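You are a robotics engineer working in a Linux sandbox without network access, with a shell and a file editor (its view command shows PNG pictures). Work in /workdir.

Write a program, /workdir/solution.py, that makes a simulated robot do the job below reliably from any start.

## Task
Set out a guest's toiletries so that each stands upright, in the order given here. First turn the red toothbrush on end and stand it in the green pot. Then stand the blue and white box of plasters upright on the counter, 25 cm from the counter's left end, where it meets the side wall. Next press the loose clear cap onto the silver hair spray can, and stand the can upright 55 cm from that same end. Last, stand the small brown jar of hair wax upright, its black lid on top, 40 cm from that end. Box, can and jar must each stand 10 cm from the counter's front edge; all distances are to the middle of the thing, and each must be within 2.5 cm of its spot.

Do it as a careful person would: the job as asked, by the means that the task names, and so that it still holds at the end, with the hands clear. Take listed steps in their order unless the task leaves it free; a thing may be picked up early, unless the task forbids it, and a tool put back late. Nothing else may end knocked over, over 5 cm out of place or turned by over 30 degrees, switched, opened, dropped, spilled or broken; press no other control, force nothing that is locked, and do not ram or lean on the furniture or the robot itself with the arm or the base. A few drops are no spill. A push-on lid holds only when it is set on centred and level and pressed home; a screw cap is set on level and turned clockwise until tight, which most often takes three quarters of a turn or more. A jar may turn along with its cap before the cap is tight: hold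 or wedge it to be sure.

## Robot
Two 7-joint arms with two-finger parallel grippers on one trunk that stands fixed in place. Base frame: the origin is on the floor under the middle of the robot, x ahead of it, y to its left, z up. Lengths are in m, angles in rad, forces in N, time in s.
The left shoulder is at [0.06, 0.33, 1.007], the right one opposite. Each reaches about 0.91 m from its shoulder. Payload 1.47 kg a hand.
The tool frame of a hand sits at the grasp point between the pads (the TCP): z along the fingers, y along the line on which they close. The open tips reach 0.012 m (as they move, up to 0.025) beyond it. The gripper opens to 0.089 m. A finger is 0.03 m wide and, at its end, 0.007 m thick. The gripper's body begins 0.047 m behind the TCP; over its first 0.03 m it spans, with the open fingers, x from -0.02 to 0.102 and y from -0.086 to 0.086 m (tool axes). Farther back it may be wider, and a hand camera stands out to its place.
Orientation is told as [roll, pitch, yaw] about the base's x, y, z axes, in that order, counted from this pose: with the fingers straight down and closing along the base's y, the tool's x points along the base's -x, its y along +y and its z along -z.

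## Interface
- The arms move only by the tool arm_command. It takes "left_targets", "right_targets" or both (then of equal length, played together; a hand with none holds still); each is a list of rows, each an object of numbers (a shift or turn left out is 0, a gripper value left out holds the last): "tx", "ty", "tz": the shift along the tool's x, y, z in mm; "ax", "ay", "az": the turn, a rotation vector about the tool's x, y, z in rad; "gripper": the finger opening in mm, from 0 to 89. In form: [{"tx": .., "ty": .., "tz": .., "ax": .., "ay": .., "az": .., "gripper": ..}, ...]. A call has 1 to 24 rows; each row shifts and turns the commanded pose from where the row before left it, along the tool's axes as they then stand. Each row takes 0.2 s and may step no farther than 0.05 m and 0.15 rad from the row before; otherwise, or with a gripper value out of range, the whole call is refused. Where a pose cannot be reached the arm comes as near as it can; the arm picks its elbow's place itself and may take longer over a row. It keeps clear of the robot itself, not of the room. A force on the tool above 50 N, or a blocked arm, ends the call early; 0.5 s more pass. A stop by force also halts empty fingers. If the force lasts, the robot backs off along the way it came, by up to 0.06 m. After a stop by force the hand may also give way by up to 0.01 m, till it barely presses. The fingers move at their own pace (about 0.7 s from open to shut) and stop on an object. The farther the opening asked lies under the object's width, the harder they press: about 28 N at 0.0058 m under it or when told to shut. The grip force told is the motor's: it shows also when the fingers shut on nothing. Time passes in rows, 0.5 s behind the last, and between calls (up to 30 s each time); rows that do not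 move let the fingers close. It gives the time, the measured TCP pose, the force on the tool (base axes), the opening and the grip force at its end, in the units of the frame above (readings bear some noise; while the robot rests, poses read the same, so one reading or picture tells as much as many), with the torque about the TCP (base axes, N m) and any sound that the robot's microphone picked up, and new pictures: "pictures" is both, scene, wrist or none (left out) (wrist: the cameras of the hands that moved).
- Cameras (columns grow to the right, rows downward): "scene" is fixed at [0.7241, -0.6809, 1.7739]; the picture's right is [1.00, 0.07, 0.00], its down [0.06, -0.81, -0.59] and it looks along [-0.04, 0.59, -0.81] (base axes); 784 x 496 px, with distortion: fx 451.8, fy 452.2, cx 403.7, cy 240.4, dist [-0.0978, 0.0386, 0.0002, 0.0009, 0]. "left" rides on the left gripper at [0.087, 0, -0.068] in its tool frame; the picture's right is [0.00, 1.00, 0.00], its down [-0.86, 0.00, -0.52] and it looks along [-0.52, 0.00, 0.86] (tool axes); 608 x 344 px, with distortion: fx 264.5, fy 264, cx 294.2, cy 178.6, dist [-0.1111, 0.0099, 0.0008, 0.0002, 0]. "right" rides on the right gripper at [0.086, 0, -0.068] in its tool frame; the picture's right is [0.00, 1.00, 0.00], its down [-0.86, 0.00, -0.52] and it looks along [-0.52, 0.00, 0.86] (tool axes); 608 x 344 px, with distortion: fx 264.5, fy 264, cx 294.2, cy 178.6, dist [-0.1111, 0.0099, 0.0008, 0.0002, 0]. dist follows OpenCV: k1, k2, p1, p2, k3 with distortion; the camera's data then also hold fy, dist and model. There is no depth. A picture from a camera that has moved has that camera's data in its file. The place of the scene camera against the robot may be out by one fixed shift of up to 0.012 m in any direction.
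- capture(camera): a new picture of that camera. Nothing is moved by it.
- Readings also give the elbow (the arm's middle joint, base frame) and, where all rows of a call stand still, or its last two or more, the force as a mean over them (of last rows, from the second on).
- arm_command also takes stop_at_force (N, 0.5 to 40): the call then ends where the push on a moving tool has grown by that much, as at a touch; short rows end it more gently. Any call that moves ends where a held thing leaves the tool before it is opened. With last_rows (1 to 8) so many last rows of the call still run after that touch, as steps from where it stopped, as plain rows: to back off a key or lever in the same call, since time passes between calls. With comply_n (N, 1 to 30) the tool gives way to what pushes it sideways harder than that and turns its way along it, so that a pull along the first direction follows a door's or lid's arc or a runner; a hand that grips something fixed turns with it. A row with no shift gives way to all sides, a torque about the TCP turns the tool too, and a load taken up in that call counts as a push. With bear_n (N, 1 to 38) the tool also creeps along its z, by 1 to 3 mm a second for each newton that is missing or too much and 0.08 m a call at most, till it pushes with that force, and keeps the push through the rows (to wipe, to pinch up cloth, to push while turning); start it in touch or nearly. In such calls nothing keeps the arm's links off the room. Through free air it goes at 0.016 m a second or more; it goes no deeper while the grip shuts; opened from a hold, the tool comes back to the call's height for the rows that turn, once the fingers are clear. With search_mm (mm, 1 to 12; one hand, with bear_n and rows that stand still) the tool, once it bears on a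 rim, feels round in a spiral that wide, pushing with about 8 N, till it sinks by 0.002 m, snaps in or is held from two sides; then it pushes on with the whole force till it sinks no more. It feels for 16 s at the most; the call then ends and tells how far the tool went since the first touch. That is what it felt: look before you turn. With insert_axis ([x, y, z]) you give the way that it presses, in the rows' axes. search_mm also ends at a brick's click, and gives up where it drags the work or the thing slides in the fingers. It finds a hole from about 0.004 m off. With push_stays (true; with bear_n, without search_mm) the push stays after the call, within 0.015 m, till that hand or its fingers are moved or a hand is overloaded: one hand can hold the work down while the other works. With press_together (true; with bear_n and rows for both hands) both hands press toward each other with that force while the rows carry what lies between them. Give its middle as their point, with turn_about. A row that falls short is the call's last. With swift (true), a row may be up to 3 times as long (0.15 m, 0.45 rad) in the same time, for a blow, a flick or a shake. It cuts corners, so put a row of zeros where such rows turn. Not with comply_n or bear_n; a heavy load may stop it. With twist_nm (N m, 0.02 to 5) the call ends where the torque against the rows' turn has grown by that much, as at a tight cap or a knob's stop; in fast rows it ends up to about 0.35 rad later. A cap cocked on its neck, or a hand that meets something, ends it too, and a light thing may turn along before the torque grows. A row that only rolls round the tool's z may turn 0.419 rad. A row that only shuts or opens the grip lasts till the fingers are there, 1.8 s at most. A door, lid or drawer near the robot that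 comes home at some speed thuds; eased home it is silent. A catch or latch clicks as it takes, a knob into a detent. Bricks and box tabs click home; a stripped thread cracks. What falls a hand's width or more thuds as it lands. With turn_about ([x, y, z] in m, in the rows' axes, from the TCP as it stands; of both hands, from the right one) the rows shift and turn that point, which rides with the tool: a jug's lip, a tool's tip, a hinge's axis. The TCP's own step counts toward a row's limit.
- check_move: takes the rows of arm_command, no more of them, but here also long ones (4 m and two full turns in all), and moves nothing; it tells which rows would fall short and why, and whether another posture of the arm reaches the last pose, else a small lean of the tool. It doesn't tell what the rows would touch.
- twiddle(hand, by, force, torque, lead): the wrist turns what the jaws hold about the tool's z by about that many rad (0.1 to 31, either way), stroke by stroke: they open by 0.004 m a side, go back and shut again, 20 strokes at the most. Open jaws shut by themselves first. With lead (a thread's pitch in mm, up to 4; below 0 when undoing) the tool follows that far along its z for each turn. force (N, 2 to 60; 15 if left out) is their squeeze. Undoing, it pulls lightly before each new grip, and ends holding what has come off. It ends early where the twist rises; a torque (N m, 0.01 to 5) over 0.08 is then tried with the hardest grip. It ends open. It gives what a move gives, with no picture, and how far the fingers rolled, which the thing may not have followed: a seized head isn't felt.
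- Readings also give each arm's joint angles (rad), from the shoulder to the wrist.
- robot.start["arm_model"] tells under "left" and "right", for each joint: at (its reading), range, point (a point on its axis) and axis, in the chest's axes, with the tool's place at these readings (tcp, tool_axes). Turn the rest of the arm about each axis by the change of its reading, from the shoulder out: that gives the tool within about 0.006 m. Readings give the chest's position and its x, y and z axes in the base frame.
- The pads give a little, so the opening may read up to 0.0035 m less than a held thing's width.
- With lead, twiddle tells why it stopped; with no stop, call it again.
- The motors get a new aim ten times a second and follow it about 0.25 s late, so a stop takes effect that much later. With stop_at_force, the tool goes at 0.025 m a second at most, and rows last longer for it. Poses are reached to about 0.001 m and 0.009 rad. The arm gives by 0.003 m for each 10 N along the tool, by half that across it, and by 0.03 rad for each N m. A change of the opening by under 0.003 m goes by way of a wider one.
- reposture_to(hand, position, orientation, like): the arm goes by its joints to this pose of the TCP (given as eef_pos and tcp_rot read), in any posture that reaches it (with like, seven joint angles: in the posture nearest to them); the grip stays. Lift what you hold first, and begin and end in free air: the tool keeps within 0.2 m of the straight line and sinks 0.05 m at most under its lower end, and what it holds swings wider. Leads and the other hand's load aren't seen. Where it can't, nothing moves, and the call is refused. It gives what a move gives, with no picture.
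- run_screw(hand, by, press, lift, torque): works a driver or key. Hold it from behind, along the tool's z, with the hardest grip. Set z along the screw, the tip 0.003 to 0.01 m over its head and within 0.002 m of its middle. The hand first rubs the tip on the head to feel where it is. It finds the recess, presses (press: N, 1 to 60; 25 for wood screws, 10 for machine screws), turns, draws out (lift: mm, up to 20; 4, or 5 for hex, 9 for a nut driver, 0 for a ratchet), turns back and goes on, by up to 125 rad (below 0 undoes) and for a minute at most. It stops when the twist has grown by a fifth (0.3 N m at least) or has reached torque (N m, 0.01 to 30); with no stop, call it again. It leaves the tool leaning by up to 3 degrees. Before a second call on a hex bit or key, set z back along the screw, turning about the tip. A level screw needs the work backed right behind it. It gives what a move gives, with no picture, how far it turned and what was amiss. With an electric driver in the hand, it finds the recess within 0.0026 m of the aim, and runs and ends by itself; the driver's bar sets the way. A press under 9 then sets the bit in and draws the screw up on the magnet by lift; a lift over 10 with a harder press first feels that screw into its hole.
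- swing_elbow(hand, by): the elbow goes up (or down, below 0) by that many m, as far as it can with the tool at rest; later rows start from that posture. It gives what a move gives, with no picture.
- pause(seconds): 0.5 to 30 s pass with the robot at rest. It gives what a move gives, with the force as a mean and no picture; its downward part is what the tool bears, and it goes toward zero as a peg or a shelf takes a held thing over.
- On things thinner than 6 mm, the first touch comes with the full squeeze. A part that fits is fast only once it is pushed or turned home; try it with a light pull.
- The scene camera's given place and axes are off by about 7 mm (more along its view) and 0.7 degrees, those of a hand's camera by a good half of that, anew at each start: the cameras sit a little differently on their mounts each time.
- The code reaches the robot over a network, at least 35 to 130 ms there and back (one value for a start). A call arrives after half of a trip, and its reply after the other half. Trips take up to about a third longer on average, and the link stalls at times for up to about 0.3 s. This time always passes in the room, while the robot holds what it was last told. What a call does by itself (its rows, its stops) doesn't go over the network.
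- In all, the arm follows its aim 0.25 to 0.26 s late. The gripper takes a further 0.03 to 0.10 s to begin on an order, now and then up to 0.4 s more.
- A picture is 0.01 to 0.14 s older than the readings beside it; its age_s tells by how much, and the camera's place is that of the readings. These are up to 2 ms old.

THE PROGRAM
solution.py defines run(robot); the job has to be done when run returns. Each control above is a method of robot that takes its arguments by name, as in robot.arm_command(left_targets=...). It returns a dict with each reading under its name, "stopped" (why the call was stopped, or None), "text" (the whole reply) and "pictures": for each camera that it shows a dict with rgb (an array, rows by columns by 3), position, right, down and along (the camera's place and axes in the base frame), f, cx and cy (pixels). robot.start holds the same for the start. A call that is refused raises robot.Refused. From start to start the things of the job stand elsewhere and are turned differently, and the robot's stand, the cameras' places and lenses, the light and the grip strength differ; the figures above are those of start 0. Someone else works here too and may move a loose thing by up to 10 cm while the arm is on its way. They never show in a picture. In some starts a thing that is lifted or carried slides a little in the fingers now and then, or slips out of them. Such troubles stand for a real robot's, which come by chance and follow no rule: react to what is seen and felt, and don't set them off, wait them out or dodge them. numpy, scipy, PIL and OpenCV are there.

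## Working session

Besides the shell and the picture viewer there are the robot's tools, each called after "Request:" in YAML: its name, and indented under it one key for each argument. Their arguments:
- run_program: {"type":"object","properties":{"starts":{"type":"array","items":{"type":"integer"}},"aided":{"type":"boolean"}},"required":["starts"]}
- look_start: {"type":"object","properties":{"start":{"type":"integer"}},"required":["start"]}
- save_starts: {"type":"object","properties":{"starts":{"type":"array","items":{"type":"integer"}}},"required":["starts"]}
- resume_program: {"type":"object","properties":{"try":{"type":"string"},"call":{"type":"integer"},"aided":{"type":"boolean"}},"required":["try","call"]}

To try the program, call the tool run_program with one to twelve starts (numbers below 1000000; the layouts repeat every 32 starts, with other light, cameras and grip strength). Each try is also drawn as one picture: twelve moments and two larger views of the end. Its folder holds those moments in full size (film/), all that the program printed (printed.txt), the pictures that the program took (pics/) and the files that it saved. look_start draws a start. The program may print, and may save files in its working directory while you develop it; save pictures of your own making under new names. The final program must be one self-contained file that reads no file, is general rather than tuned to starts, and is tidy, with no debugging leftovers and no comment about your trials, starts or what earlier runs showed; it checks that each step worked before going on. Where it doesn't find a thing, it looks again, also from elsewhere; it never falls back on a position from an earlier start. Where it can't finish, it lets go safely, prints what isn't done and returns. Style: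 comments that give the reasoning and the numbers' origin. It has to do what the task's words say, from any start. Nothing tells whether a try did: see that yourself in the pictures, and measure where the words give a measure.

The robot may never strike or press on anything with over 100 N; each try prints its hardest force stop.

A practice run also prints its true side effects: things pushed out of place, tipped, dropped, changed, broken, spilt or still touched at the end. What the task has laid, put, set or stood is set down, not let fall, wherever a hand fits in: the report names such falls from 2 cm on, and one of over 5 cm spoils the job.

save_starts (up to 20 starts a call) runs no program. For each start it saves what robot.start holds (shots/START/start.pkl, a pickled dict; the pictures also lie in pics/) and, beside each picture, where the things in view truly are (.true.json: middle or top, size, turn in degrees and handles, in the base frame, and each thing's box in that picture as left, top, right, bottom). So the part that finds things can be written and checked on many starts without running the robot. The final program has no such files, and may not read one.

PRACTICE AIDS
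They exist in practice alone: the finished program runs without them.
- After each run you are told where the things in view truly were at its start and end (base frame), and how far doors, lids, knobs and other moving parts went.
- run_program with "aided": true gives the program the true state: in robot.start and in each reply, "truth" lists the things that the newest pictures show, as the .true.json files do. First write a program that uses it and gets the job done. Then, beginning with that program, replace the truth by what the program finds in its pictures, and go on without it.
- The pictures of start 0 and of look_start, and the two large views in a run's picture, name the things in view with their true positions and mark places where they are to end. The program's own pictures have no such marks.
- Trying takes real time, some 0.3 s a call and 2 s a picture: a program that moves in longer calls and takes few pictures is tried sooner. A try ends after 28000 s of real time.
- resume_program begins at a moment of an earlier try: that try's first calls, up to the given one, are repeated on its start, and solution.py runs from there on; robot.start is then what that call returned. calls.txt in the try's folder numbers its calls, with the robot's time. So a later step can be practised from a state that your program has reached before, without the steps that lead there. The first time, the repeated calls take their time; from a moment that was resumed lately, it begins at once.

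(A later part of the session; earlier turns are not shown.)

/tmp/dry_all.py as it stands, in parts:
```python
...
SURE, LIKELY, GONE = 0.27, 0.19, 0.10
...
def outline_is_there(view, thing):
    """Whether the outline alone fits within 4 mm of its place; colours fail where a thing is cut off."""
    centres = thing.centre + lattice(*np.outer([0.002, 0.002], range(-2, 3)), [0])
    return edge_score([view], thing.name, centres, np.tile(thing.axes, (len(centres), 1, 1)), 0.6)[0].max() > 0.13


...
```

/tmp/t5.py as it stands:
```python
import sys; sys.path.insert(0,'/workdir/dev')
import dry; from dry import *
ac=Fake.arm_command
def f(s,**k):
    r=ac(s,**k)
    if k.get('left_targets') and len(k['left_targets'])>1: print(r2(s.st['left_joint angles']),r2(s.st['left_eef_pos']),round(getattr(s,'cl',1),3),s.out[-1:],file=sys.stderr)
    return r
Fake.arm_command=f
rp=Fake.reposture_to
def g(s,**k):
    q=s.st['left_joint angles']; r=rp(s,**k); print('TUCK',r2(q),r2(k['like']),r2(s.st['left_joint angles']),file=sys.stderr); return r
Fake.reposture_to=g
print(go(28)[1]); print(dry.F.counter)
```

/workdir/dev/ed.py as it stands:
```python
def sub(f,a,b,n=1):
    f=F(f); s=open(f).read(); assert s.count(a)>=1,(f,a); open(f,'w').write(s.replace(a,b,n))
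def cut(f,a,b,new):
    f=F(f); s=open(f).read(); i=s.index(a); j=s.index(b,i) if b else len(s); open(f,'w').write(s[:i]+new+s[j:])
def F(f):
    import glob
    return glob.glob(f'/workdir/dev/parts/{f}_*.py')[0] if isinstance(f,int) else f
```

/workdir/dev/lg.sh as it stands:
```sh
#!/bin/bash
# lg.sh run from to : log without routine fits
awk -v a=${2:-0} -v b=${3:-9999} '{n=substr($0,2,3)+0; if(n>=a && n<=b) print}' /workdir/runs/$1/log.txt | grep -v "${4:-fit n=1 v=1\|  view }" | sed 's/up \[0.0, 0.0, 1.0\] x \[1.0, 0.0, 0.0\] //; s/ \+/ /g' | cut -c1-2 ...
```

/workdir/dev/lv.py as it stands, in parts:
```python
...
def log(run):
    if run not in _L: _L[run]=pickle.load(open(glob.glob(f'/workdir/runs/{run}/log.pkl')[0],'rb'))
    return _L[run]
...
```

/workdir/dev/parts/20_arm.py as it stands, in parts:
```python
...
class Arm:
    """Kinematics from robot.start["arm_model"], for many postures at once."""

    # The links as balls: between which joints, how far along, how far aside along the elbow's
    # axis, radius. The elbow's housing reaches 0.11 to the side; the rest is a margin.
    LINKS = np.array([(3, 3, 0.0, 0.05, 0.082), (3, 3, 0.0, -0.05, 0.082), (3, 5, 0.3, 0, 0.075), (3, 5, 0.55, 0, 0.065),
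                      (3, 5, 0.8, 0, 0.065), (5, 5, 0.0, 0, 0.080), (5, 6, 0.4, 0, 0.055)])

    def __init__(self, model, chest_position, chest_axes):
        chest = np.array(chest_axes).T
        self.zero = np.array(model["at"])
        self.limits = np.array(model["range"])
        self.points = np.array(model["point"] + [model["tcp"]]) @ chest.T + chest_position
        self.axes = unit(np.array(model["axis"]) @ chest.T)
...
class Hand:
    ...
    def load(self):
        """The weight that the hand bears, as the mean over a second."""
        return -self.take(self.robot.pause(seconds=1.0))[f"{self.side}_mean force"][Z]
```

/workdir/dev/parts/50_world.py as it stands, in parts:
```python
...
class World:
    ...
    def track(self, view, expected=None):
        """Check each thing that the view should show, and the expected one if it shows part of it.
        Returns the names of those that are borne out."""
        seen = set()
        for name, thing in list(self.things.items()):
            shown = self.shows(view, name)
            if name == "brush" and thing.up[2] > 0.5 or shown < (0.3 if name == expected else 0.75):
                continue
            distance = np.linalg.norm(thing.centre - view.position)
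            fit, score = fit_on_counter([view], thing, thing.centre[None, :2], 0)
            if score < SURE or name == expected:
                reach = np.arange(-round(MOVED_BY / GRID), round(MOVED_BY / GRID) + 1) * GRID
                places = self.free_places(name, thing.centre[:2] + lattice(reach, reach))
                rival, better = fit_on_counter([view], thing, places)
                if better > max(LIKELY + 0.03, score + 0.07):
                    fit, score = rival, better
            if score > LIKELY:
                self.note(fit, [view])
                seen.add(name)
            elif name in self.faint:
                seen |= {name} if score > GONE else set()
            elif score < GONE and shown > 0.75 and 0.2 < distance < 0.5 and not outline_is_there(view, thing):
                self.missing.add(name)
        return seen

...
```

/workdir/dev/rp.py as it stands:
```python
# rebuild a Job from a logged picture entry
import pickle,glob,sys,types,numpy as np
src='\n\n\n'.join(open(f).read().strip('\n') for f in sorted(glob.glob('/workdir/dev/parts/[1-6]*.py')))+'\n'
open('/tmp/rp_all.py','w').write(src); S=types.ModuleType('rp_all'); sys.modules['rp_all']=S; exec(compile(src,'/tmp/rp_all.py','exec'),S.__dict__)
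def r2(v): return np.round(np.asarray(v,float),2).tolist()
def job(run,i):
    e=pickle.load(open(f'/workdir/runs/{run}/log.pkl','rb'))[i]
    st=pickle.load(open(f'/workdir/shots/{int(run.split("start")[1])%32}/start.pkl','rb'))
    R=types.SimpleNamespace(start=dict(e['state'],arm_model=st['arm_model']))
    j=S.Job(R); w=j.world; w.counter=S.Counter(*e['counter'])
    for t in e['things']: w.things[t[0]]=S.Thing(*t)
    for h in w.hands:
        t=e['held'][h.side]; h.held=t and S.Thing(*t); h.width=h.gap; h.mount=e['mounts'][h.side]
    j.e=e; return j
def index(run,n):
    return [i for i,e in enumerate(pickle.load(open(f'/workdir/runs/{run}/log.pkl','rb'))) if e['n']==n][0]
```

```bash
cd /workdir/dev; export OMP_NUM_THREADS=1 OPENBLAS_NUM_THREADS=1; sed -i 's/0.05, 0.082)/0.05, 0.087)/g' parts/20_arm.py; (python dry.py 0 1 7 8 > /tmp/d0.txt 2>&1 &) ; python dry.py 9 26 27 28 22 > /tmp/d1.txt 2>&1; sleep 25; cat /tmp/d0.txt /tmp/d1.txt | cut -c1-260; sed -i 's/go(28)/go(int(sys.argv[1]))/' /tmp/t5.py; python /tmp/t5.py 0 2>&1 | head -30
```

```text
0 ok rows 517 elbow 0.031 30s tuck r:brush[0.26, 0.17, 0.0] l:box[8.73, -0.52, -0.16] l:cap[7.85, 0.42, 0.0] l:jar[6.81, 0.21, 0.0] 
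1 ok rows 545 elbow 0.036 22s r:brush[-1.47, 0.0, 0.0] l:box[8.73, 0.35, -0.16] l:cap[5.24, 0.21, 0.0] l:jar[3.93, 0.0, 0.0] 
7 ok rows 516 elbow 0.026 20s tuck tuck r:brush[1.17, 0.0, 0.0] l:box[8.73, -0.52, -0.16] l:cap[8.12, 0.21, 0.0] l:jar[7.07, 0.21, 0.0] tuck 
8 ok rows 546 elbow 0.032 20s tuck r:brush[0.42, 0.0, 0.0] tuck l:box[2.44, -0.17, -0.16] l:cap[1.83, 0.21, 0.0] l:jar[-1.31, 0.0, 0.0] 
9 ok rows 522 elbow 0.031 30s tuck r:brush[1.85, 0.0, 0.0] l:box[8.73, 0.17, -0.16] l:cap[7.59, 0.42, 0.0] l:jar[6.81, 0.21, 0.0] 
26 ok rows 527 elbow 0.045 24s tuck r:brush[-1.5, 0.0, 0.0] l:box[8.73, 0.17, 0.0] l:cap[5.76, 0.21, 0.0] l:jar[5.5, 0.0, 0.0] 
27 ok rows 607 elbow 0.036 17s tuck r:brush[-2.04, 0.0, 0.0] l:box[8.73, -0.35, -0.16] l:cap[5.24, 0.0, 0.0] l:jar[6.81, 0.0, 0.0] 
28 ok rows 525 elbow 0.038 12s tuck r:brush[0.05, -0.17, 0.0] tuck l:box[5.59, 0.17, 0.0] l:cap[8.12, 0.21, 0.0] l:jar[6.54, 0.21, 0.0] 
22 ok rows 623 elbow 0.035 12s tuck r:brush[-1.78, 0.0, 0.0] l:box[8.73, 0.0, 0.0] l:cap[5.24, 0.0, 0.0] l:jar[4.45, 0.0, 0.0] tuck 
TUCK [0.44, -0.35, 0.07, 1.76, 0.02, 1.73, -2.63] [-0.12, -0.42, 0.18, 2.06, -0.18, 0.99, 0.12] [0.44, -0.35, 0.07, 1.76, 0.02, 1.73, -2.63]
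[0.18, -0.1, 0.42, 1.75, -0.2, 1.06, 0.55] [0.52, 0.04, 1.16] 1 ['tuck']
[0.19, -0.06, 0.46, 1.71, -0.3, 1.1, 0.74] [0.53, 0.04, 1.16] 0.06 ['tuck']
[0.01, -0.32, 0.22, 1.97, -0.25, 1.09, 0.71] [0.53, 0.26, 1.16] 0.043 ['tuck']
[-0.2, -0.66, 0.11, 2.02, 0.54, 1.64, 1.9] [0.36, 0.22, 1.21] 0.043 ['tuck']
[0.02, 0.23, 0.62, 1.52, 0.33, 1.13, 2.08] [0.52, -0.06, 1.12] 0.043 ['r:brush[0.26, 0.17, 0.0]']
[-0.33, -0.63, 0.03, 1.99, 0.55, 1.74, 1.71] [0.36, 0.28, 1.21] 0.043 ['r:brush[0.26, 0.17, 0.0]']
[-0.48, -0.3, 0.36, 2.19, 0.53, 0.82, 2.0] [0.56, 0.33, 1.08] 0.043 ['r:brush[0.26, 0.17, 0.0]']
[-0.44, -0.19, 0.38, 2.38, 0.64, 0.54, 1.86] [0.56, 0.33, 0.98] 0.043 ['r:brush[0.26, 0.17, 0.0]']
[-0.4, -0.06, 0.39, 2.44, 0.77, 0.35, 1.72] [0.56, 0.33, 0.91] 0.043 ['l:box[8.73, -0.52, -0.16]']
[-0.41, -0.09, 0.39, 2.43, 0.74, 0.39, 1.76] [0.56, 0.33, 0.93] 0.043 ['l:box[8.73, -0.52, -0.16]']
[-0.33, -0.08, 0.4, 2.35, 0.76, 0.69, 1.62] [0.53, 0.23, 0.93] 0.043 ['l:box[8.73, -0.52, -0.16]']
[-0.32, -0.04, 0.41, 2.37, 0.78, 0.65, 1.59] [0.53, 0.23, 0.91] 0.043 ['l:box[8.73, -0.52, -0.16]']
[-0.34, -0.15, 0.39, 2.29, 0.7, 0.81, 1.69] [0.53, 0.23, 0.97] 0.043 ['l:box[8.73, -0.52, -0.16]']
[0.17, 0.65, 0.5, 0.9, -0.66, 1.86, 2.05] [0.63, 0.18, 1.08] 0.031 ['l:box[8.73, -0.52, -0.16]']
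[0.05, 0.63, 0.51, 1.37, -0.66, 1.47, 2.23] [0.63, 0.18, 0.93] 0.031 ['l:box[8.73, -0.52, -0.16]']
[0.05, 0.69, 0.49, 1.45, -0.69, 1.35, 2.29] [0.63, 0.18, 0.86] 0.031 ['l:cap[7.85, 0.42, 0.0]']
[0.06, 0.61, 0.52, 1.31, -0.64, 1.54, 2.2] [0.63, 0.18, 0.96] 0.031 ['l:cap[7.85, 0.42, 0.0]']
[0.16, 0.66, 0.83, 1.13, -0.78, 1.25, 0.85] [0.64, -0.06, 1.07] 0.031 ['l:cap[7.85, 0.42, 0.0]']
[0.38, 0.83, 0.82, 0.75, -0.82, 1.38, 0.65] [0.65, -0.11, 1.09] 0.031 ['l:cap[7.85, 0.42, 0.0]']
[0.24, 0.79, 0.83, 1.09, -0.84, 1.16, 0.76] [0.65, -0.11, 1.01] 0.031 ['l:cap[7.85, 0.42, 0.0]']
[0.25, 0.79, 0.83, 1.05, -0.84, 1.19, 0.75] [0.65, -0.11, 1.03] 0.031 ['l:cap[7.85, 0.42, 0.0]']
[0.31, 0.51, 0.76, 1.37, -0.77, 1.42, 1.66] [0.53, -0.07, 1.03] 0.031 ['l:cap[7.85, 0.42, 0.0]']
[0.3, 0.52, 0.75, 1.4, -0.78, 1.38, 1.68] [0.53, -0.07, 1.01] 0.031 ['l:cap[7.85, 0.42, 0.0]']
[0.35, 0.52, 0.76, 1.23, -0.77, 1.53, 1.6] [0.53, -0.07, 1.07] 0.031 ['l:cap[7.85, 0.42, 0.0]']
[-0.01, 0.54, 0.76, 1.16, -0.56, 1.5, 1.21] [0.63, 0.08, 1.08] 0.031 ['l:cap[7.85, 0.42, 0.0]']
[-0.09, 0.57, 0.73, 1.54, -0.62, 1.13, 1.33] [0.63, 0.08, 0.93] 0.031 ['l:cap[7.85, 0.42, 0.0]']
[-0.08, 0.63, 0.7, 1.61, -0.68, 1.02, 1.38] [0.63, 0.08, 0.88] 0.031 ['l:jar[6.81, 0.21, 0.0]']
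[-0.08, 0.61, 0.7, 1.59, -0.66, 1.04, 1.37] [0.63, 0.08, 0.89] 0.031 ['l:jar[6.81, 0.21, 0.0]']
[0.0, 0.4, 0.64, 1.82, -0.48, 1.12, 2.17] [0.53, 0.08, 0.89] 0.031 ['l:jar[6.81, 0.21, 0.0]']
```

```bash
cd /workdir/dev; python - <<'E'
from ed import *
sub(50,'''                if better > max(LIKELY + 0.03, score + 0.07):''','''                if better > max(SURE if outline_is_there(view, thing) else LIKELY + 0.03, score + 0.07):''')
E
./lg.sh 016_start3 9 200 | head -60; cat ../runs/016_start3/printed.txt; echo; ./lg.sh 016_start12 9 75 | head -70
```

```text
[ 9 29.1] plan_pick right brush [0.52, -0.4, 0.84, 1.57, 0.0, 0.0] 2.1s
[ 16 38.9] fit n=727 v=1 d=0.15 s=0.61 brush [520.8, -360.6, 823.0] up [-0.01, -1.0, 0.0] x [-0.0, -0.0, -1.0] err [-0.2, 1.4, -1.0] tilt 0 yaw -90.0
[ 18 43.2] feel 4 False short of aim [-0.6, -0.3, 0.2] F [0.2, -0.4, 0.3] gap 0.0247
[ 19 43.2] fit n=727 v=1 d=0.11 s=0.56 brush [521.2, -362.7, 823.0] up [-0.01, -1.0, 0.0] x [-0.0, -0.0, -1.0] err [0.2, -0.7, -1.0] tilt 0 yaw -90.0
[ 21 46.1] feel 2 True short of aim [-0.0, -0.6, 6.8] F [0.1, -1.3, 0.2] gap 0.0157
[ 23 47.8] holding brush 0.0096 err [0.3, 1.5, -1.0] tilt 1 yaw -90.0
[ 25 56.3] !! FORCED DROP ('brush', 'frac', 0.8, 0) [0.44, -0.22, 1.05, -0.26, -0.98, 0.0]
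[ 26 57.3] !! toothbrush moved [0.447, -0.226, 1.01] -> [0.467, -0.276, 0.824] tilt 3 yaw 165.0->156.0 hands [0.68 0.23]
[ 27 58.8] load 0.08
[ 29 61.0] let go brush [446.8, -225.7, 1007.7] up [-0.54, 0.15, 0.83] x [-0.8, 0.21, -0.56] err [-20.2, 50.3, 183.7] tilt 0 yaw 156.0
[ 29 61.0] !! TROUBLE the brush slipped out of the fingers
[ 29 61.0] !! find missing {'brush'}
[ 33 67.6] fit n=1030 v=2 d=0.45 s=0.40 brush [467.9, -272.0, 823.0] up [-0.92, 0.4, 0.0] x [-0.0, 0.0, -1.0] err [0.9, 4.0, -1.0] tilt 0 yaw 156.0
[ 33 67.6] fit n=4934 v=2 d=0.88 s=0.02 brush [643.1, 424.0, 823.0] up [0.07, -1.0, 0.0] x [0.0, -0.0, -1.0] err [176.1, 700.0, -1.0] tilt 0 yaw 156.0
[ 33 67.6] inpot s=0.03 brush [410.4, -230.5, 912.7] up [0.26, -0.15, 0.95] x [-0.0, 0.99, 0.16] err [-56.6, 45.5, 88.7] tilt 0 yaw 156.0
[ 33 67.6] plan_pick right brush None 0.0s
[ 34 74.0] plan_pick left brush None 0.0s
[ 34 74.0] !! TROUBLE neither hand can bring the brush to its place
[ 34 74.0] !! make way brush
[ 34 74.0] plan_pick right brush None 0.0s
[ 34 74.0] plan_pick left brush None 0.0s
[ 34 74.0] !! TROUBLE neither hand can bring the brush to its place
[ 34 74.0] plan_pick right brush None 0.0s
[ 34 74.0] plan_pick left brush None 0.0s
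[ 34 74.0] !! TROUBLE neither hand can bring the brush to its place
[ 34 74.0] !! make way brush
[ 34 74.0] plan_pick right brush None 0.0s
[ 34 74.0] plan_pick left brush None 0.0s
[ 34 74.0] !! TROUBLE neither hand can bring the brush to its place
[ 34 74.0] plan_pick right brush None 0.0s
[ 34 74.0] plan_pick left brush None 0.0s
[ 34 74.0] !! TROUBLE neither hand can bring the brush to its place
[ 34 74.0] !! make way brush
[ 34 74.0] plan_pick right brush None 0.0s
[ 34 74.0] plan_pick left brush None 0.0s
[ 34 74.0] !! TROUBLE neither hand can bring the brush to its place
[ 34 74.0] plan_pick right brush None 0.0s
[ 34 74.0] plan_pick left brush None 0.0s
[ 34 74.0] !! TROUBLE neither hand can bring the brush to its place
[ 34 74.0] !! make way brush
[ 34 74.0] plan_pick right brush None 0.0s
[ 34 74.0] plan_pick left brush None 0.0s
[ 34 74.0] !! TROUBLE neither hand can bring the brush to its place
[ 34 74.0] plan_pick right brush None 0.0s
[ 34 74.0] plan_pick left brush None 0.0s
[ 34 74.0] !! TROUBLE neither hand can bring the brush to its place
[ 34 74.0] !! make way brush
[ 34 74.0] plan_pick right brush None 0.0s
[ 34 74.0] plan_pick left brush None 0.0s
[ 34 74.0] !! TROUBLE neither hand can bring the brush to its place
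[ 34 74.0] plan_pick right brush None 0.0s
[ 34 74.0] plan_pick left brush None 0.0s
[ 34 74.0] !! TROUBLE neither hand can bring the brush to its place
[ 34 74.0] !! make way brush
[ 34 74.0] plan_pick right brush None 0.0s
[ 34 74.0] plan_pick left brush None 0.0s
[ 34 74.0] !! TROUBLE neither hand can bring the brush to its place
[ 34 74.0] plan_pick right brush None 0.0s
[ 34 74.0] plan_pick left brush None 0.0s
[ 34 74.0] !! TROUBLE neither hand can bring the brush to its place
forced ('brush', 'frac', 0.8, 0)
Starting anew, as the brush slipped out of the fingers.
Starting anew, as neither hand can bring the brush to its place.
Starting anew, as neither hand can bring the brush to its place.
Starting anew, as neither hand can bring the brush to its place.
Starting anew, as neither hand can bring the brush to its place.
Starting anew, as neither hand can bring the brush to its place.
Starting anew, as neither hand can bring the brush to its place.
Starting anew, as neither hand can bring the brush to its place.
Starting anew, as neither hand can bring the brush to its place.
Starting anew, as neither hand can bring the brush to its place.
Stopped: too many attempts to stand the toothbrush in the pot. Not done: stand the toothbrush in the pot; stand the box on its spot; press the cap onto the can; stand the can on its spot; stand the jar on its spot.
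['missing brush', 'make way brush', 'make way brush', 'make way brush', 'make way brush', 'make way brush', 'make way brush', 'make way brush', 'make way brush', 'make way brush']

[ 9 31.0] plan_pick right brush [0.49, -0.08, 0.84, -1.51, 0.0, 0.0] 2.1s
[ 16 40.9] fit n=556 v=1 d=0.14 s=0.46 brush [497.5, -111.7, 823.0] up [-0.08, 1.0, 0.0] x [-0.0, 0.0, -1.0] err [-0.5, 1.3, -1.0] tilt 0 yaw 94.0
[ 18 45.0] feel 4 False short of aim [0.1, 0.3, 0.5] F [-0.7, -0.3, -0.2] gap 0.0233
[ 19 45.0] fit n=555 v=1 d=0.10 s=0.46 brush [497.5, -109.8, 823.0] up [-0.07, 1.0, 0.0] x [-0.0, 0.0, -1.0] err [-0.5, 3.2, -1.0] tilt 0 yaw 94.0
[ 21 47.6] feel 2 True short of aim [0.4, 0.1, 6.9] F [-0.1, -0.8, 0.0] gap 0.0155
[ 23 49.3] holding brush 0.0094 err [-0.3, 1.3, -1.0] tilt 1 yaw 95.0
[ 24 54.0] !! FORCED DROP ('brush', 'frac', 0.6, 0) [0.49, -0.07, 0.99, -1.57, -1.4, 0.0]
[ 25 55.1] !! toothbrush moved [0.495, -0.064, 0.946] -> [0.491, 0.04, 0.824] tilt 1 yaw 91.0->90.0 hands [0.47 0.2 ]
[ 26 56.7] load 0.06
[ 28 59.0] let go brush [494.6, -61.7, 947.0] up [-0.0, 0.17, 0.98] x [-0.0, 0.98, -0.17] err [3.6, -101.7, 123.0] tilt 0 yaw 90.0
[ 28 59.0] !! TROUBLE the brush slipped out of the fingers
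[ 28 59.0] !! find missing {'brush'}
[ 34 76.9] fit n=1059 v=2 d=0.48 s=0.22 brush [488.2, 41.3, 823.0] up [0.02, 1.0, 0.0] x [0.0, 0.0, -1.0] err [-2.8, 1.3, -1.0] tilt 0 yaw 90.0
[ 34 76.9] fit n=4921 v=2 d=0.53 s=0.02 brush [843.0, -15.4, 823.0] up [-1.0, 0.0, 0.0] x [-0.0, 0.0, -1.0] err [352.0, -55.4, -1.0] tilt 0 yaw 90.0
[ 34 76.9] inpot s=0.00 brush [666.1, -252.9, 912.6] up [-0.18, -0.24, 0.95] x [-0.0, 0.97, 0.24] err [175.1, -292.9, 88.6] tilt 0 yaw 90.0
[ 34 76.9] plan_pick right brush [0.49, 0.09, 0.84, 1.55, -0.17, 0.0] 2.5s
[ 41 88.8] fit n=513 v=1 d=0.19 s=0.55 brush [490.2, 41.3, 823.0] up [0.01, 1.0, 0.0] x [0.0, 0.0, -1.0] err [-0.8, 1.3, -1.0] tilt 0 yaw 90.0
[ 43 93.0] feel 4 False short of aim [-0.8, 0.1, -0.1] F [0.3, -0.2, 0.0] gap 0.0241
[ 44 93.0] fit n=511 v=1 d=0.16 s=0.45 brush [490.2, 42.1, 823.0] up [0.01, 1.0, 0.0] x [0.0, 0.0, -1.0] err [-0.8, 2.1, -1.0] tilt 0 yaw 90.0
[ 46 95.7] feel 2 True short of aim [-0.5, -0.1, 6.8] F [-0.5, 0.1, 0.4] gap 0.016
[ 48 97.7] !! stop: stopped in row 1 (right hand): the held thing left the tool; the commanded pose is now the measured one
[ 48 97.7] !! TROUBLE the fingers missed the brush
[ 50 100.6] !! find missing {'brush'}
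[ 56 115.5] fit n=1031 v=2 d=0.46 s=0.44 brush [481.9, 41.3, 823.0] up [-0.04, 1.0, 0.0] x [-0.0, 0.0, -1.0] err [-3.1, 0.3, -1.0] tilt 11 yaw 92.0
[ 56 115.5] fit n=4950 v=2 d=0.58 s=0.02 brush [850.5, 203.9, 823.0] up [-1.0, 0.06, 0.0] x [-0.0, 0.0, -1.0] err [365.5, 162.9, -1.0] tilt 11 yaw 92.0
[ 56 115.5] inpot s=0.00 brush [665.6, -250.4, 914.5] up [-0.19, -0.13, 0.97] x [-0.0, 0.99, 0.14] err [180.6, -291.4, 90.5] tilt 11 yaw 92.0
[ 57 121.8] plan_pick right brush [0.48, 0.09, 0.84, 1.61, -0.17, 0.0] 2.2s
[ 62 132.1] fit n=702 v=1 d=0.52 s=0.26 can [533.8, 34.3, 918.5] err [-6.2, 9.3, 8.5] tilt 0 yaw 93.0
[ 65 135.0] fit n=513 v=1 d=0.19 s=0.56 brush [483.7, 44.8, 823.0] up [-0.04, 1.0, 0.0] x [-0.0, 0.0, -1.0] err [-1.3, 3.8, -1.0] tilt 11 yaw 92.0
[ 67 139.2] feel 4 False short of aim [0.3, 0.6, 2.5] F [0.5, -0.7, -0.4] gap 0.0239
[ 68 139.2] fit n=512 v=1 d=0.17 s=0.48 brush [483.8, 33.6, 823.0] up [-0.03, 1.0, 0.0] x [-0.0, 0.0, -1.0] err [-1.2, -7.4, -1.0] tilt 11 yaw 92.0
[ 70 142.2] feel 2 True short of aim [0.4, 0.3, 6.8] F [-0.6, -0.1, -0.2] gap 0.0161
[ 72 144.2] !! stop: stopped in row 1 (right hand): the held thing left the tool; the commanded pose is now the measured one
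[ 72 144.2] !! TROUBLE the fingers missed the brush
[ 74 146.8] !! find missing {'brush'}
```

```bash
cd /workdir/dev; export OMP_NUM_THREADS=1 OPENBLAS_NUM_THREADS=1; ./lg.sh 016_start12 75 400 | grep -v "fit n\|inpot" | head -60; python - <<'E'
from rp import *
print(index('016_start12',44),index('016_start12',41),index('016_start12',68),index('016_start3',33))
E
```

```text
[ 81 168.4] plan_pick right brush [0.49, 0.09, 0.84, 1.57, -0.17, -0.15] 2.2s
[ 91 185.4] feel 4 False short of aim [-0.2, 1.4, 3.3] F [-0.7, -0.2, -0.6] gap 0.0239
[ 94 188.2] feel 2 True short of aim [-0.2, 1.1, 8.4] F [-0.6, -0.6, -0.3] gap 0.016
[ 96 190.1] !! TROUBLE the fingers missed the brush
[ 98 192.9] !! find missing {'brush'}
[105 214.3] plan_pick right brush [0.49, 0.09, 0.84, 1.53, 0.0, -0.15] 1.1s
[115 230.1] feel 4 False short of aim [-0.2, 2.1, 0.4] F [0.3, 0.1, -0.6] gap 0.0236
[118 232.5] feel 2 True short of aim [-0.8, 1.9, 8.6] F [0.7, -0.1, 0.8] gap 0.0163
[120 234.4] !! TROUBLE the fingers missed the brush
[122 237.5] !! find missing {'brush'}
[130 261.4] plan_pick right brush [0.49, 0.08, 0.84, 1.47, -0.17, -0.15] 1.8s
[140 278.1] feel 4 False short of aim [0.2, 0.5, -0.5] F [-0.1, -0.4, 0.5] gap 0.024
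[143 280.6] feel 2 True short of aim [0.2, 0.6, 8.5] F [-1.2, 0.8, -0.4] gap 0.0159
[145 282.3] !! TROUBLE the fingers missed the brush
[147 284.9] !! find missing {'brush'}
[154 306.8] plan_pick right brush [0.5, 0.09, 0.84, 1.44, -0.17, -0.15] 3.0s
[164 324.6] feel 4 False short of aim [0.0, 1.0, -0.5] F [-1.7, 0.0, 0.0] gap 0.0239
[167 327.1] feel 2 True short of aim [-0.2, 0.7, 8.5] F [0.3, 0.4, 0.2] gap 0.0157
[169 328.8] !! TROUBLE the fingers missed the brush
[171 331.5] !! find missing {'brush'}
[178 352.7] plan_pick right brush [0.5, 0.09, 0.84, 1.41, 0.0, -0.15] 0.5s
[188 367.7] feel 4 False short of aim [0.0, 0.4, 0.7] F [0.3, 0.2, -0.2] gap 0.0241
[191 370.1] feel 2 True short of aim [0.6, 0.4, 8.7] F [0.5, -1.0, -0.1] gap 0.0158
[193 371.8] holding brush 0.0071 err [-0.2, -0.1, -2.0] tilt 22 yaw 77.0
[196 380.2] !! toothbrush moved [0.548, -0.155, 0.961] -> [0.694, -0.181, 0.827] tilt 15 yaw 2.0->6.0 hands [0.68 0.23]
[196 380.2] !! stop: stopped in row 3 (right hand): the held thing left the tool; the commanded pose is now the measured one
[198 382.1] let go brush [570.5, -170.0, 974.2] up [0.51, 0.01, 0.86] x [0.85, 0.11, -0.51] err [-123.5, 11.0, 147.2] tilt 15 yaw 6.0
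[198 382.1] !! TROUBLE the brush slipped out of the fingers
[198 382.1] !! find missing {'brush'}
[205 402.1] plan_pick right brush None 0.0s
[206 408.5] plan_pick left brush None 0.0s
[206 408.5] !! TROUBLE neither hand can bring the brush to its place
[206 408.5] !! make way brush
[206 408.5] plan_pick right brush None 0.0s
[206 408.5] plan_pick left brush None 0.0s
[206 408.5] !! TROUBLE neither hand can bring the brush to its place
[206 408.5] plan_pick right brush None 0.0s
[206 408.5] plan_pick left brush None 0.0s
[206 408.5] !! TROUBLE neither hand can bring the brush to its place
[206 408.5] !! make way brush
[206 408.5] plan_pick right brush None 0.0s
[206 408.5] plan_pick left brush None 0.0s
[206 408.5] !! TROUBLE neither hand can bring the brush to its place
[206 408.5] END pot [635.8, -237.7, 866.0] err [-0.2, -0.7, 0.0] tilt None yaw -62.0
[206 408.5] END jar [629.6, 181.0, 852.0] err [-0.4, 1.0, 2.0] tilt 0 yaw -90.0
[206 408.5] END box [649.3, 390.3, 868.5] up [0.0, 0.0, 1.0] x [0.76, -0.65, 0.0] err [-1.7, -0.7, 0.5] tilt 0 yaw -40.0
[206 408.5] END can [539.7, 26.1, 918.5] err [-0.3, 1.1, 8.5] tilt 0 yaw 93.0
[206 408.5] END cap [628.1, 279.9, 846.0] err [-1.9, -0.1, 0.0] tilt 0 yaw -90.0
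[206 408.5] END brush [694.9, -178.3, 823.0] up [0.99, 0.11, 0.0] x [0.0, 0.0, -1.0] err [0.9, 2.7, -4.0] tilt 15 yaw 6.0
16 15 23 11
```

```bash
cd /workdir/dev; export OMP_NUM_THREADS=1 OPENBLAS_NUM_THREADS=1; python - <<'E'
from rp import *
import pickle
L=pickle.load(open('/workdir/runs/016_start12/log.pkl','rb')); print(len(L)); print([(i,e['n'],e['cam'][0]) for i,e in enumerate(L) if e['n'] in (41,42,44,65,68,203,204,205)])
E
python lv.py 016_start12:14,16,21,23 016_start3:11
```

```text
61
[(15, 41, 'l'), (16, 44, 'r'), (22, 65, 'l'), (23, 68, 'r'), (60, 205, 'r')]
```

View /tmp/v.png

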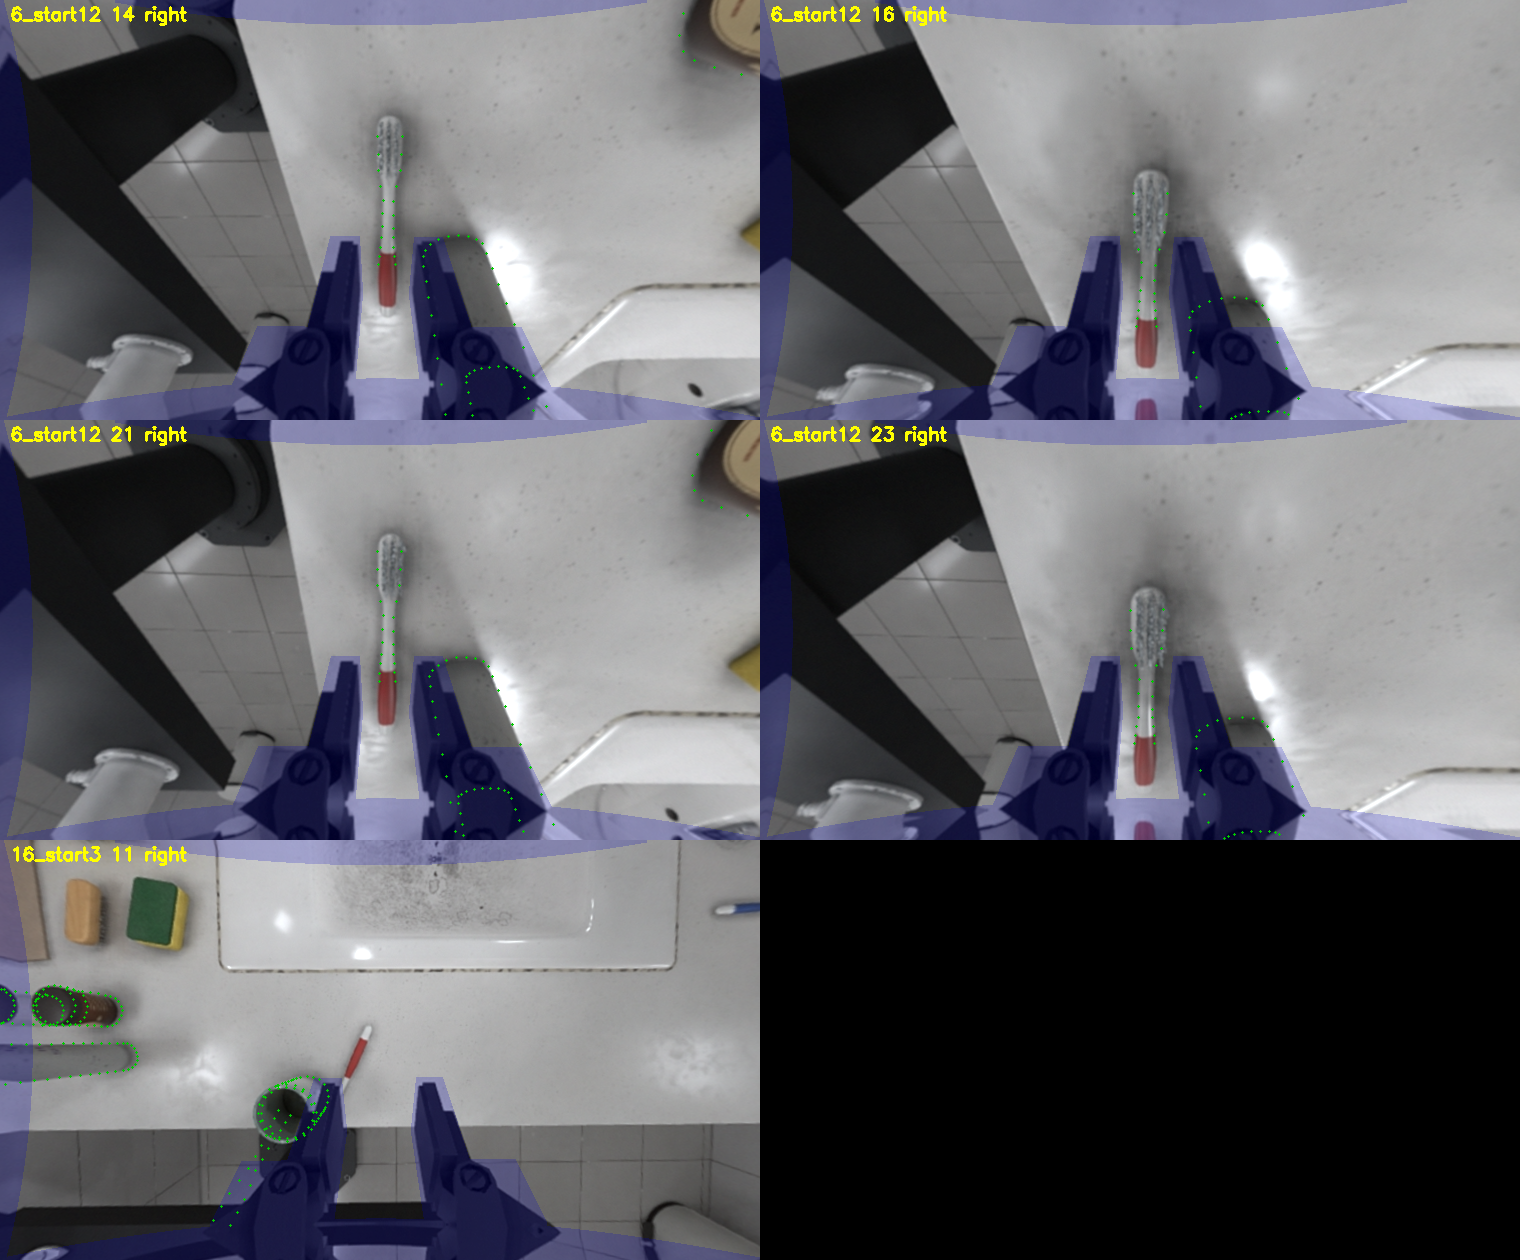

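```bash
cd /workdir/runs; grep -H '!! .* moved' 0{09,1[0-5]}*/log.txt 2>/dev/null | cut -c1-170 | head -40; echo; for f in 01[2-6]*/log.txt; do grep -h 'plan_pick .* brush \[\|holding brush\|missed the brush\|brush slipped' $f | awk -v f=${f%%/*} '{ if ($0~/plan_pick/) {n=split($0,a,","); p=a[5] a[6]; sub(/\].*/,"",p)} else if ($0~/holding/) {match($0,/brush [0-9.]+/); print f,p,substr($0,RSTART,RLENGTH)} else print f,p,"FAIL",$NF}'; done | awk '$2!="0.0" || $3!="0.0" || /FAIL/'
```

```text
009_start41/log.txt:[ 77  146.1]   !! toothbrush moved [0.631, -0.349, 1.029] -> [0.56, -0.284, 0.823] tilt 96 yaw 33.0->60.0 hands [0.71 0.25]
011_start41/log.txt:[ 38   81.7]   !! toothbrush pot moved [0.617, -0.369, 0.871] -> [0.613, -0.362, 0.866] tilt None yaw -141.0->-141.0 hands [0.45 0.21]
014_start63/log.txt:[104  195.6] !! TROUBLE the box has moved
015_start58/log.txt:[ 16   47.4] !! TROUBLE the brush has moved
015_start60/log.txt:[ 19   49.7] !! TROUBLE the brush has moved
015_start66/log.txt:[ 25   60.9]   !! toothbrush moved [0.51, -0.401, 0.838] -> [0.482, -0.363, 0.824] tilt 0 yaw -160.0->-155.0 hands [0.76 0.17]

012_start43  0.0 0.0 FAIL brush
015_start57  0.17 0.0 brush 0.0096
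015_start66  0.0 0.0 FAIL fingers
015_start68  0.0 0.0 FAIL brush
016_start12  0.0 0.0 FAIL fingers
016_start12  -0.17 0.0 FAIL brush
016_start12  -0.17 0.0 FAIL brush
016_start12  -0.17 -0.15 FAIL brush
016_start12  0.0 -0.15 FAIL brush
016_start12  -0.17 -0.15 FAIL brush
016_start12  -0.17 -0.15 FAIL brush
016_start12  0.0 -0.15 brush 0.0071
016_start12  0.0 -0.15 FAIL fingers
016_start3  0.0 0.0 FAIL fingers
016_start6  0.0 0.0 FAIL fingers
```

```bash
cd /workdir/runs; for r in 015_start58 015_start60 015_start68 012_start43; do echo == $r; grep -h 'fit n.* brush \[\|TROUBLE\|holding brush\|plan_pick .* brush\|stop:' $r/log.txt | sed 's/ \+/ /g' | cut -c1-190 | head -12; done; grep -h 'plan_pick .* brush \[' 01[2-6]*/log.txt | sed 's/.*\[//; s/\].*//' | awk -F, '{print $5,$6}' | sort | uniq -c
```

```text
== 015_start58
[ 8 18.4] fit n=5966 v=5 d=0.81 s=0.41 brush [534.1, -419.0, 823.0] up [-0.07, 1.0, 0.0] x [-0.0, 0.0, -1.0] err [-0.9, -1.0, -1.0] tilt 0 yaw 94.0
[ 9 36.2] plan_pick right brush [0.53, -0.38, 0.84, -1.5, 0.0, 0.0] 2.9s
[ 16 47.4] fit n=1 v=1 d=0.14 s=0.00 brush [534.5, -422.3, 823.0] up [0.02, 1.0, 0.0] x [0.0, 0.0, -1.0] err [61.5, -21.3, -1.0] tilt 0 yaw 73.0
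[ 16 47.4] fit n=726 v=1 d=0.16 s=0.51 brush [471.7, -408.4, 823.0] up [0.32, 0.95, 0.0] x [0.0, 0.0, -1.0] err [-1.3, -7.4, -1.0] tilt 0 yaw 73.0
[ 16 47.4] !! TROUBLE the brush has moved
[ 16 47.4] plan_pick right brush [0.48, -0.37, 0.84, -1.89, 0.0, 0.0] 3.1s
[ 23 58.5] fit n=1 v=1 d=0.15 s=0.60 brush [471.1, -408.4, 823.0] up [0.29, 0.96, 0.0] x [0.0, 0.0, -1.0] err [-1.9, -7.4, -1.0] tilt 0 yaw 73.0
[ 23 58.5] fit n=699 v=1 d=0.15 s=0.60 brush [471.1, -408.4, 823.0] up [0.29, 0.96, 0.0] x [0.0, 0.0, -1.0] err [-1.9, -7.4, -1.0] tilt 0 yaw 73.0
[ 26 63.3] fit n=1 v=1 d=0.11 s=0.45 brush [471.1, -407.0, 823.0] up [0.3, 0.95, 0.0] x [0.0, 0.0, -1.0] err [-1.9, -6.0, -1.0] tilt 0 yaw 73.0
[ 26 63.3] fit n=699 v=1 d=0.11 s=0.51 brush [473.6, -399.4, 823.0] up [0.31, 0.95, 0.0] x [0.0, 0.0, -1.0] err [0.6, 1.6, -1.0] tilt 0 yaw 73.0
[ 30 68.7] holding brush 0.0103 err [-1.7, -7.5, -1.0] tilt 0 yaw 73.0
[ 46 105.2] fit n=975 v=1 d=0.45 s=0.04 brush [353.9, -355.2, 823.0] up [-0.44, -0.9, 0.0] x [-0.0, -0.0, -1.0] err [-29.1, -48.2, -93.0] tilt 78 yaw -101.0
== 015_start60
[ 8 18.1] fit n=5965 v=5 d=0.61 s=0.30 brush [530.8, -159.2, 823.0] up [1.0, 0.05, 0.0] x [0.0, 0.0, -1.0] err [0.8, -1.2, -1.0] tilt 0 yaw 3.0
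[ 9 35.4] plan_pick right brush [0.57, -0.16, 0.84, 0.05, -0.17, 0.0] 2.5s
[ 13 41.5] fit n=1 v=1 d=0.34 s=0.62 brush [528.0, -158.3, 823.0] up [1.0, 0.04, 0.0] x [0.0, 0.0, -1.0] err [-2.0, -0.3, -1.0] tilt 0 yaw 3.0
[ 16 45.0] fit n=1 v=1 d=0.19 s=0.59 brush [530.5, -158.3, 823.0] up [1.0, 0.04, 0.0] x [0.0, 0.0, -1.0] err [0.5, -0.3, -1.0] tilt 0 yaw 3.0
[ 16 45.0] fit n=624 v=1 d=0.19 s=0.59 brush [530.5, -158.3, 823.0] up [1.0, 0.04, 0.0] x [0.0, 0.0, -1.0] err [0.5, -0.3, -1.0] tilt 0 yaw 3.0
[ 19 49.7] fit n=1 v=1 d=0.16 s=0.00 brush [531.5, -163.9, 823.0] up [1.0, 0.03, 0.0] x [0.0, 0.0, -1.0] err [-28.5, 91.1, -1.0] tilt 0 yaw -15.0
[ 19 49.7] fit n=647 v=1 d=0.16 s=0.35 brush [573.8, -253.5, 823.0] up [0.97, -0.26, 0.0] x [0.0, -0.0, -1.0] err [13.8, 1.5, -1.0] tilt 0 yaw -15.0
[ 19 49.7] !! TROUBLE the brush has moved
[ 21 52.8] plan_pick right brush [0.6, -0.26, 0.84, 2.88, 0.0, 0.0] 2.6s
[ 29 66.3] fit n=1 v=1 d=0.15 s=0.44 brush [569.4, -257.9, 823.0] up [0.97, -0.25, 0.0] x [0.0, -0.0, -1.0] err [9.4, -2.9, -1.0] tilt 0 yaw -15.0
[ 29 66.3] fit n=666 v=1 d=0.14 s=0.63 brush [561.1, -255.7, 823.0] up [0.97, -0.26, 0.0] x [0.0, -0.0, -1.0] err [1.1, -0.7, -1.0] tilt 0 yaw -15.0
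[ 32 71.5] fit n=1 v=1 d=0.11 s=0.32 brush [561.5, -255.8, 823.0] up [0.96, -0.26, 0.0] x [0.0, -0.0, -1.0] err [1.5, -0.8, -1.0] tilt 0 yaw -15.0
== 015_start68
[ 8 18.2] fit n=5962 v=5 d=0.74 s=0.27 brush [569.8, -323.1, 823.0] up [0.79, 0.61, 0.0] x [0.0, 0.0, -1.0] err [-4.2, -4.1, -1.0] tilt 0 yaw 39.0
[ 9 35.5] plan_pick right brush [0.6, -0.3, 0.84, 0.66, 0.0, 0.0] 3.2s
[ 13 42.6] fit n=1 v=1 d=0.35 s=0.58 brush [573.1, -321.5, 823.0] up [0.78, 0.62, 0.0] x [0.0, 0.0, -1.0] err [-0.9, -2.5, -1.0] tilt 0 yaw 39.0
[ 16 45.7] fit n=1 v=1 d=0.19 s=0.55 brush [575.3, -318.5, 823.0] up [0.78, 0.62, 0.0] x [0.0, 0.0, -1.0] err [1.3, 0.5, -1.0] tilt 0 yaw 39.0
[ 16 45.7] fit n=729 v=1 d=0.19 s=0.55 brush [575.3, -318.5, 823.0] up [0.78, 0.62, 0.0] x [0.0, 0.0, -1.0] err [1.3, 0.5, -1.0] tilt 0 yaw 39.0
[ 19 51.0] fit n=1 v=1 d=0.16 s=0.00 brush [571.4, -316.5, 823.0] up [0.74, 0.67, 0.0] x [0.0, 0.0, -1.0] err [55.4, -21.5, -1.0] tilt 0 yaw 39.0
[ 19 51.0] fit n=727 v=1 d=0.19 s=0.02 brush [522.0, -293.7, 823.0] up [0.78, 0.63, 0.0] x [0.0, 0.0, -1.0] err [6.0, 1.3, -1.0] tilt 0 yaw 39.0
[ 23 56.0] !! TROUBLE the fingers missed the brush
[ 29 65.0] fit n=1476 v=2 d=0.46 s=0.50 brush [509.3, -302.8, 823.0] up [0.79, 0.62, 0.0] x [0.0, 0.0, -1.0] err [-6.7, -7.8, -1.0] tilt 0 yaw 39.0
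[ 29 65.0] fit n=4484 v=2 d=0.90 s=0.02 brush [646.8, 345.3, 823.0] up [0.1, -0.99, 0.0] x [0.0, -0.0, -1.0] err [130.8, 640.3, -1.0] tilt 0 yaw 39.0
[ 29 65.0] plan_pick right brush [0.54, -0.28, 0.84, 0.67, 0.0, 0.0] 2.9s
[ 33 74.2] fit n=1 v=1 d=0.35 s=0.61 brush [514.8, -298.2, 823.0] up [0.79, 0.62, 0.0] x [0.0, 0.0, -1.0] err [-1.2, -3.2, -1.0] tilt 0 yaw 39.0
== 012_start43
[ 8 17.8] fit n=5969 v=5 d=0.73 s=0.32 brush [582.6, -318.1, 823.0] up [-0.52, 0.86, 0.0] x [-0.0, 0.0, -1.0] err [-0.4, -2.1, -1.0] tilt 0 yaw 121.0
[ 9 34.2] plan_pick right brush [0.56, -0.29, 0.84, -1.03, 0.0, 0.0] 2.9s
[ 16 44.3] fit n=1 v=1 d=0.15 s=0.56 brush [583.3, -316.9, 823.0] up [-0.51, 0.86, 0.0] x [-0.0, 0.0, -1.0] err [0.3, -0.9, -1.0] tilt 0 yaw 121.0
[ 16 44.3] fit n=729 v=1 d=0.15 s=0.56 brush [581.6, -314.4, 823.0] up [-0.51, 0.86, 0.0] x [-0.0, 0.0, -1.0] err [-1.4, 1.6, -1.0] tilt 0 yaw 121.0
[ 23 52.9] !! TROUBLE the fingers missed the brush
[ 29 62.0] fit n=5967 v=2 d=0.46 s=0.47 brush [524.8, -293.2, 823.0] up [-0.53, 0.85, 0.0] x [-0.0, 0.0, -1.0] err [0.8, -1.2, -1.0] tilt 0 yaw 122.0
[ 29 62.0] plan_pick right brush [0.5, -0.26, 0.84, -1.01, 0.0, 0.0] 2.3s
[ 36 72.6] fit n=1 v=1 d=0.15 s=0.61 brush [522.6, -290.4, 823.0] up [-0.53, 0.85, 0.0] x [-0.0, 0.0, -1.0] err [-1.4, 1.6, -1.0] tilt 0 yaw 122.0
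[ 36 72.6] fit n=723 v=1 d=0.15 s=0.61 brush [522.6, -290.4, 823.0] up [-0.53, 0.85, 0.0] x [-0.0, 0.0, -1.0] err [-1.4, 1.6, -1.0] tilt 0 yaw 122.0
[ 43 81.4] holding brush 0.0098 err [-0.6, 1.4, -1.0] tilt 1 yaw 122.0
[ 58 111.9] fit n=6031 v=1 d=0.44 s=0.04 brush [521.2, -108.9, 823.0] up [-0.44, 0.9, 0.0] x [-0.0, 0.0, -1.0] err [-5.8, 11.1, -93.0] tilt 77 yaw 121.0
[143 253.7] fit n=6061 v=1 d=0.44 s=0.04 brush [520.4, -108.9, 823.0] up [-0.34, 0.94, 0.0] x [-0.0, 0.0, -1.0] err [-6.6, 11.1, -93.0] tilt 77 yaw 121.0
      3  -0.17  -0.15
      3  -0.17  0.0
      2  0.0  -0.15
     49  0.0  0.0
      1  0.17  0.0
```

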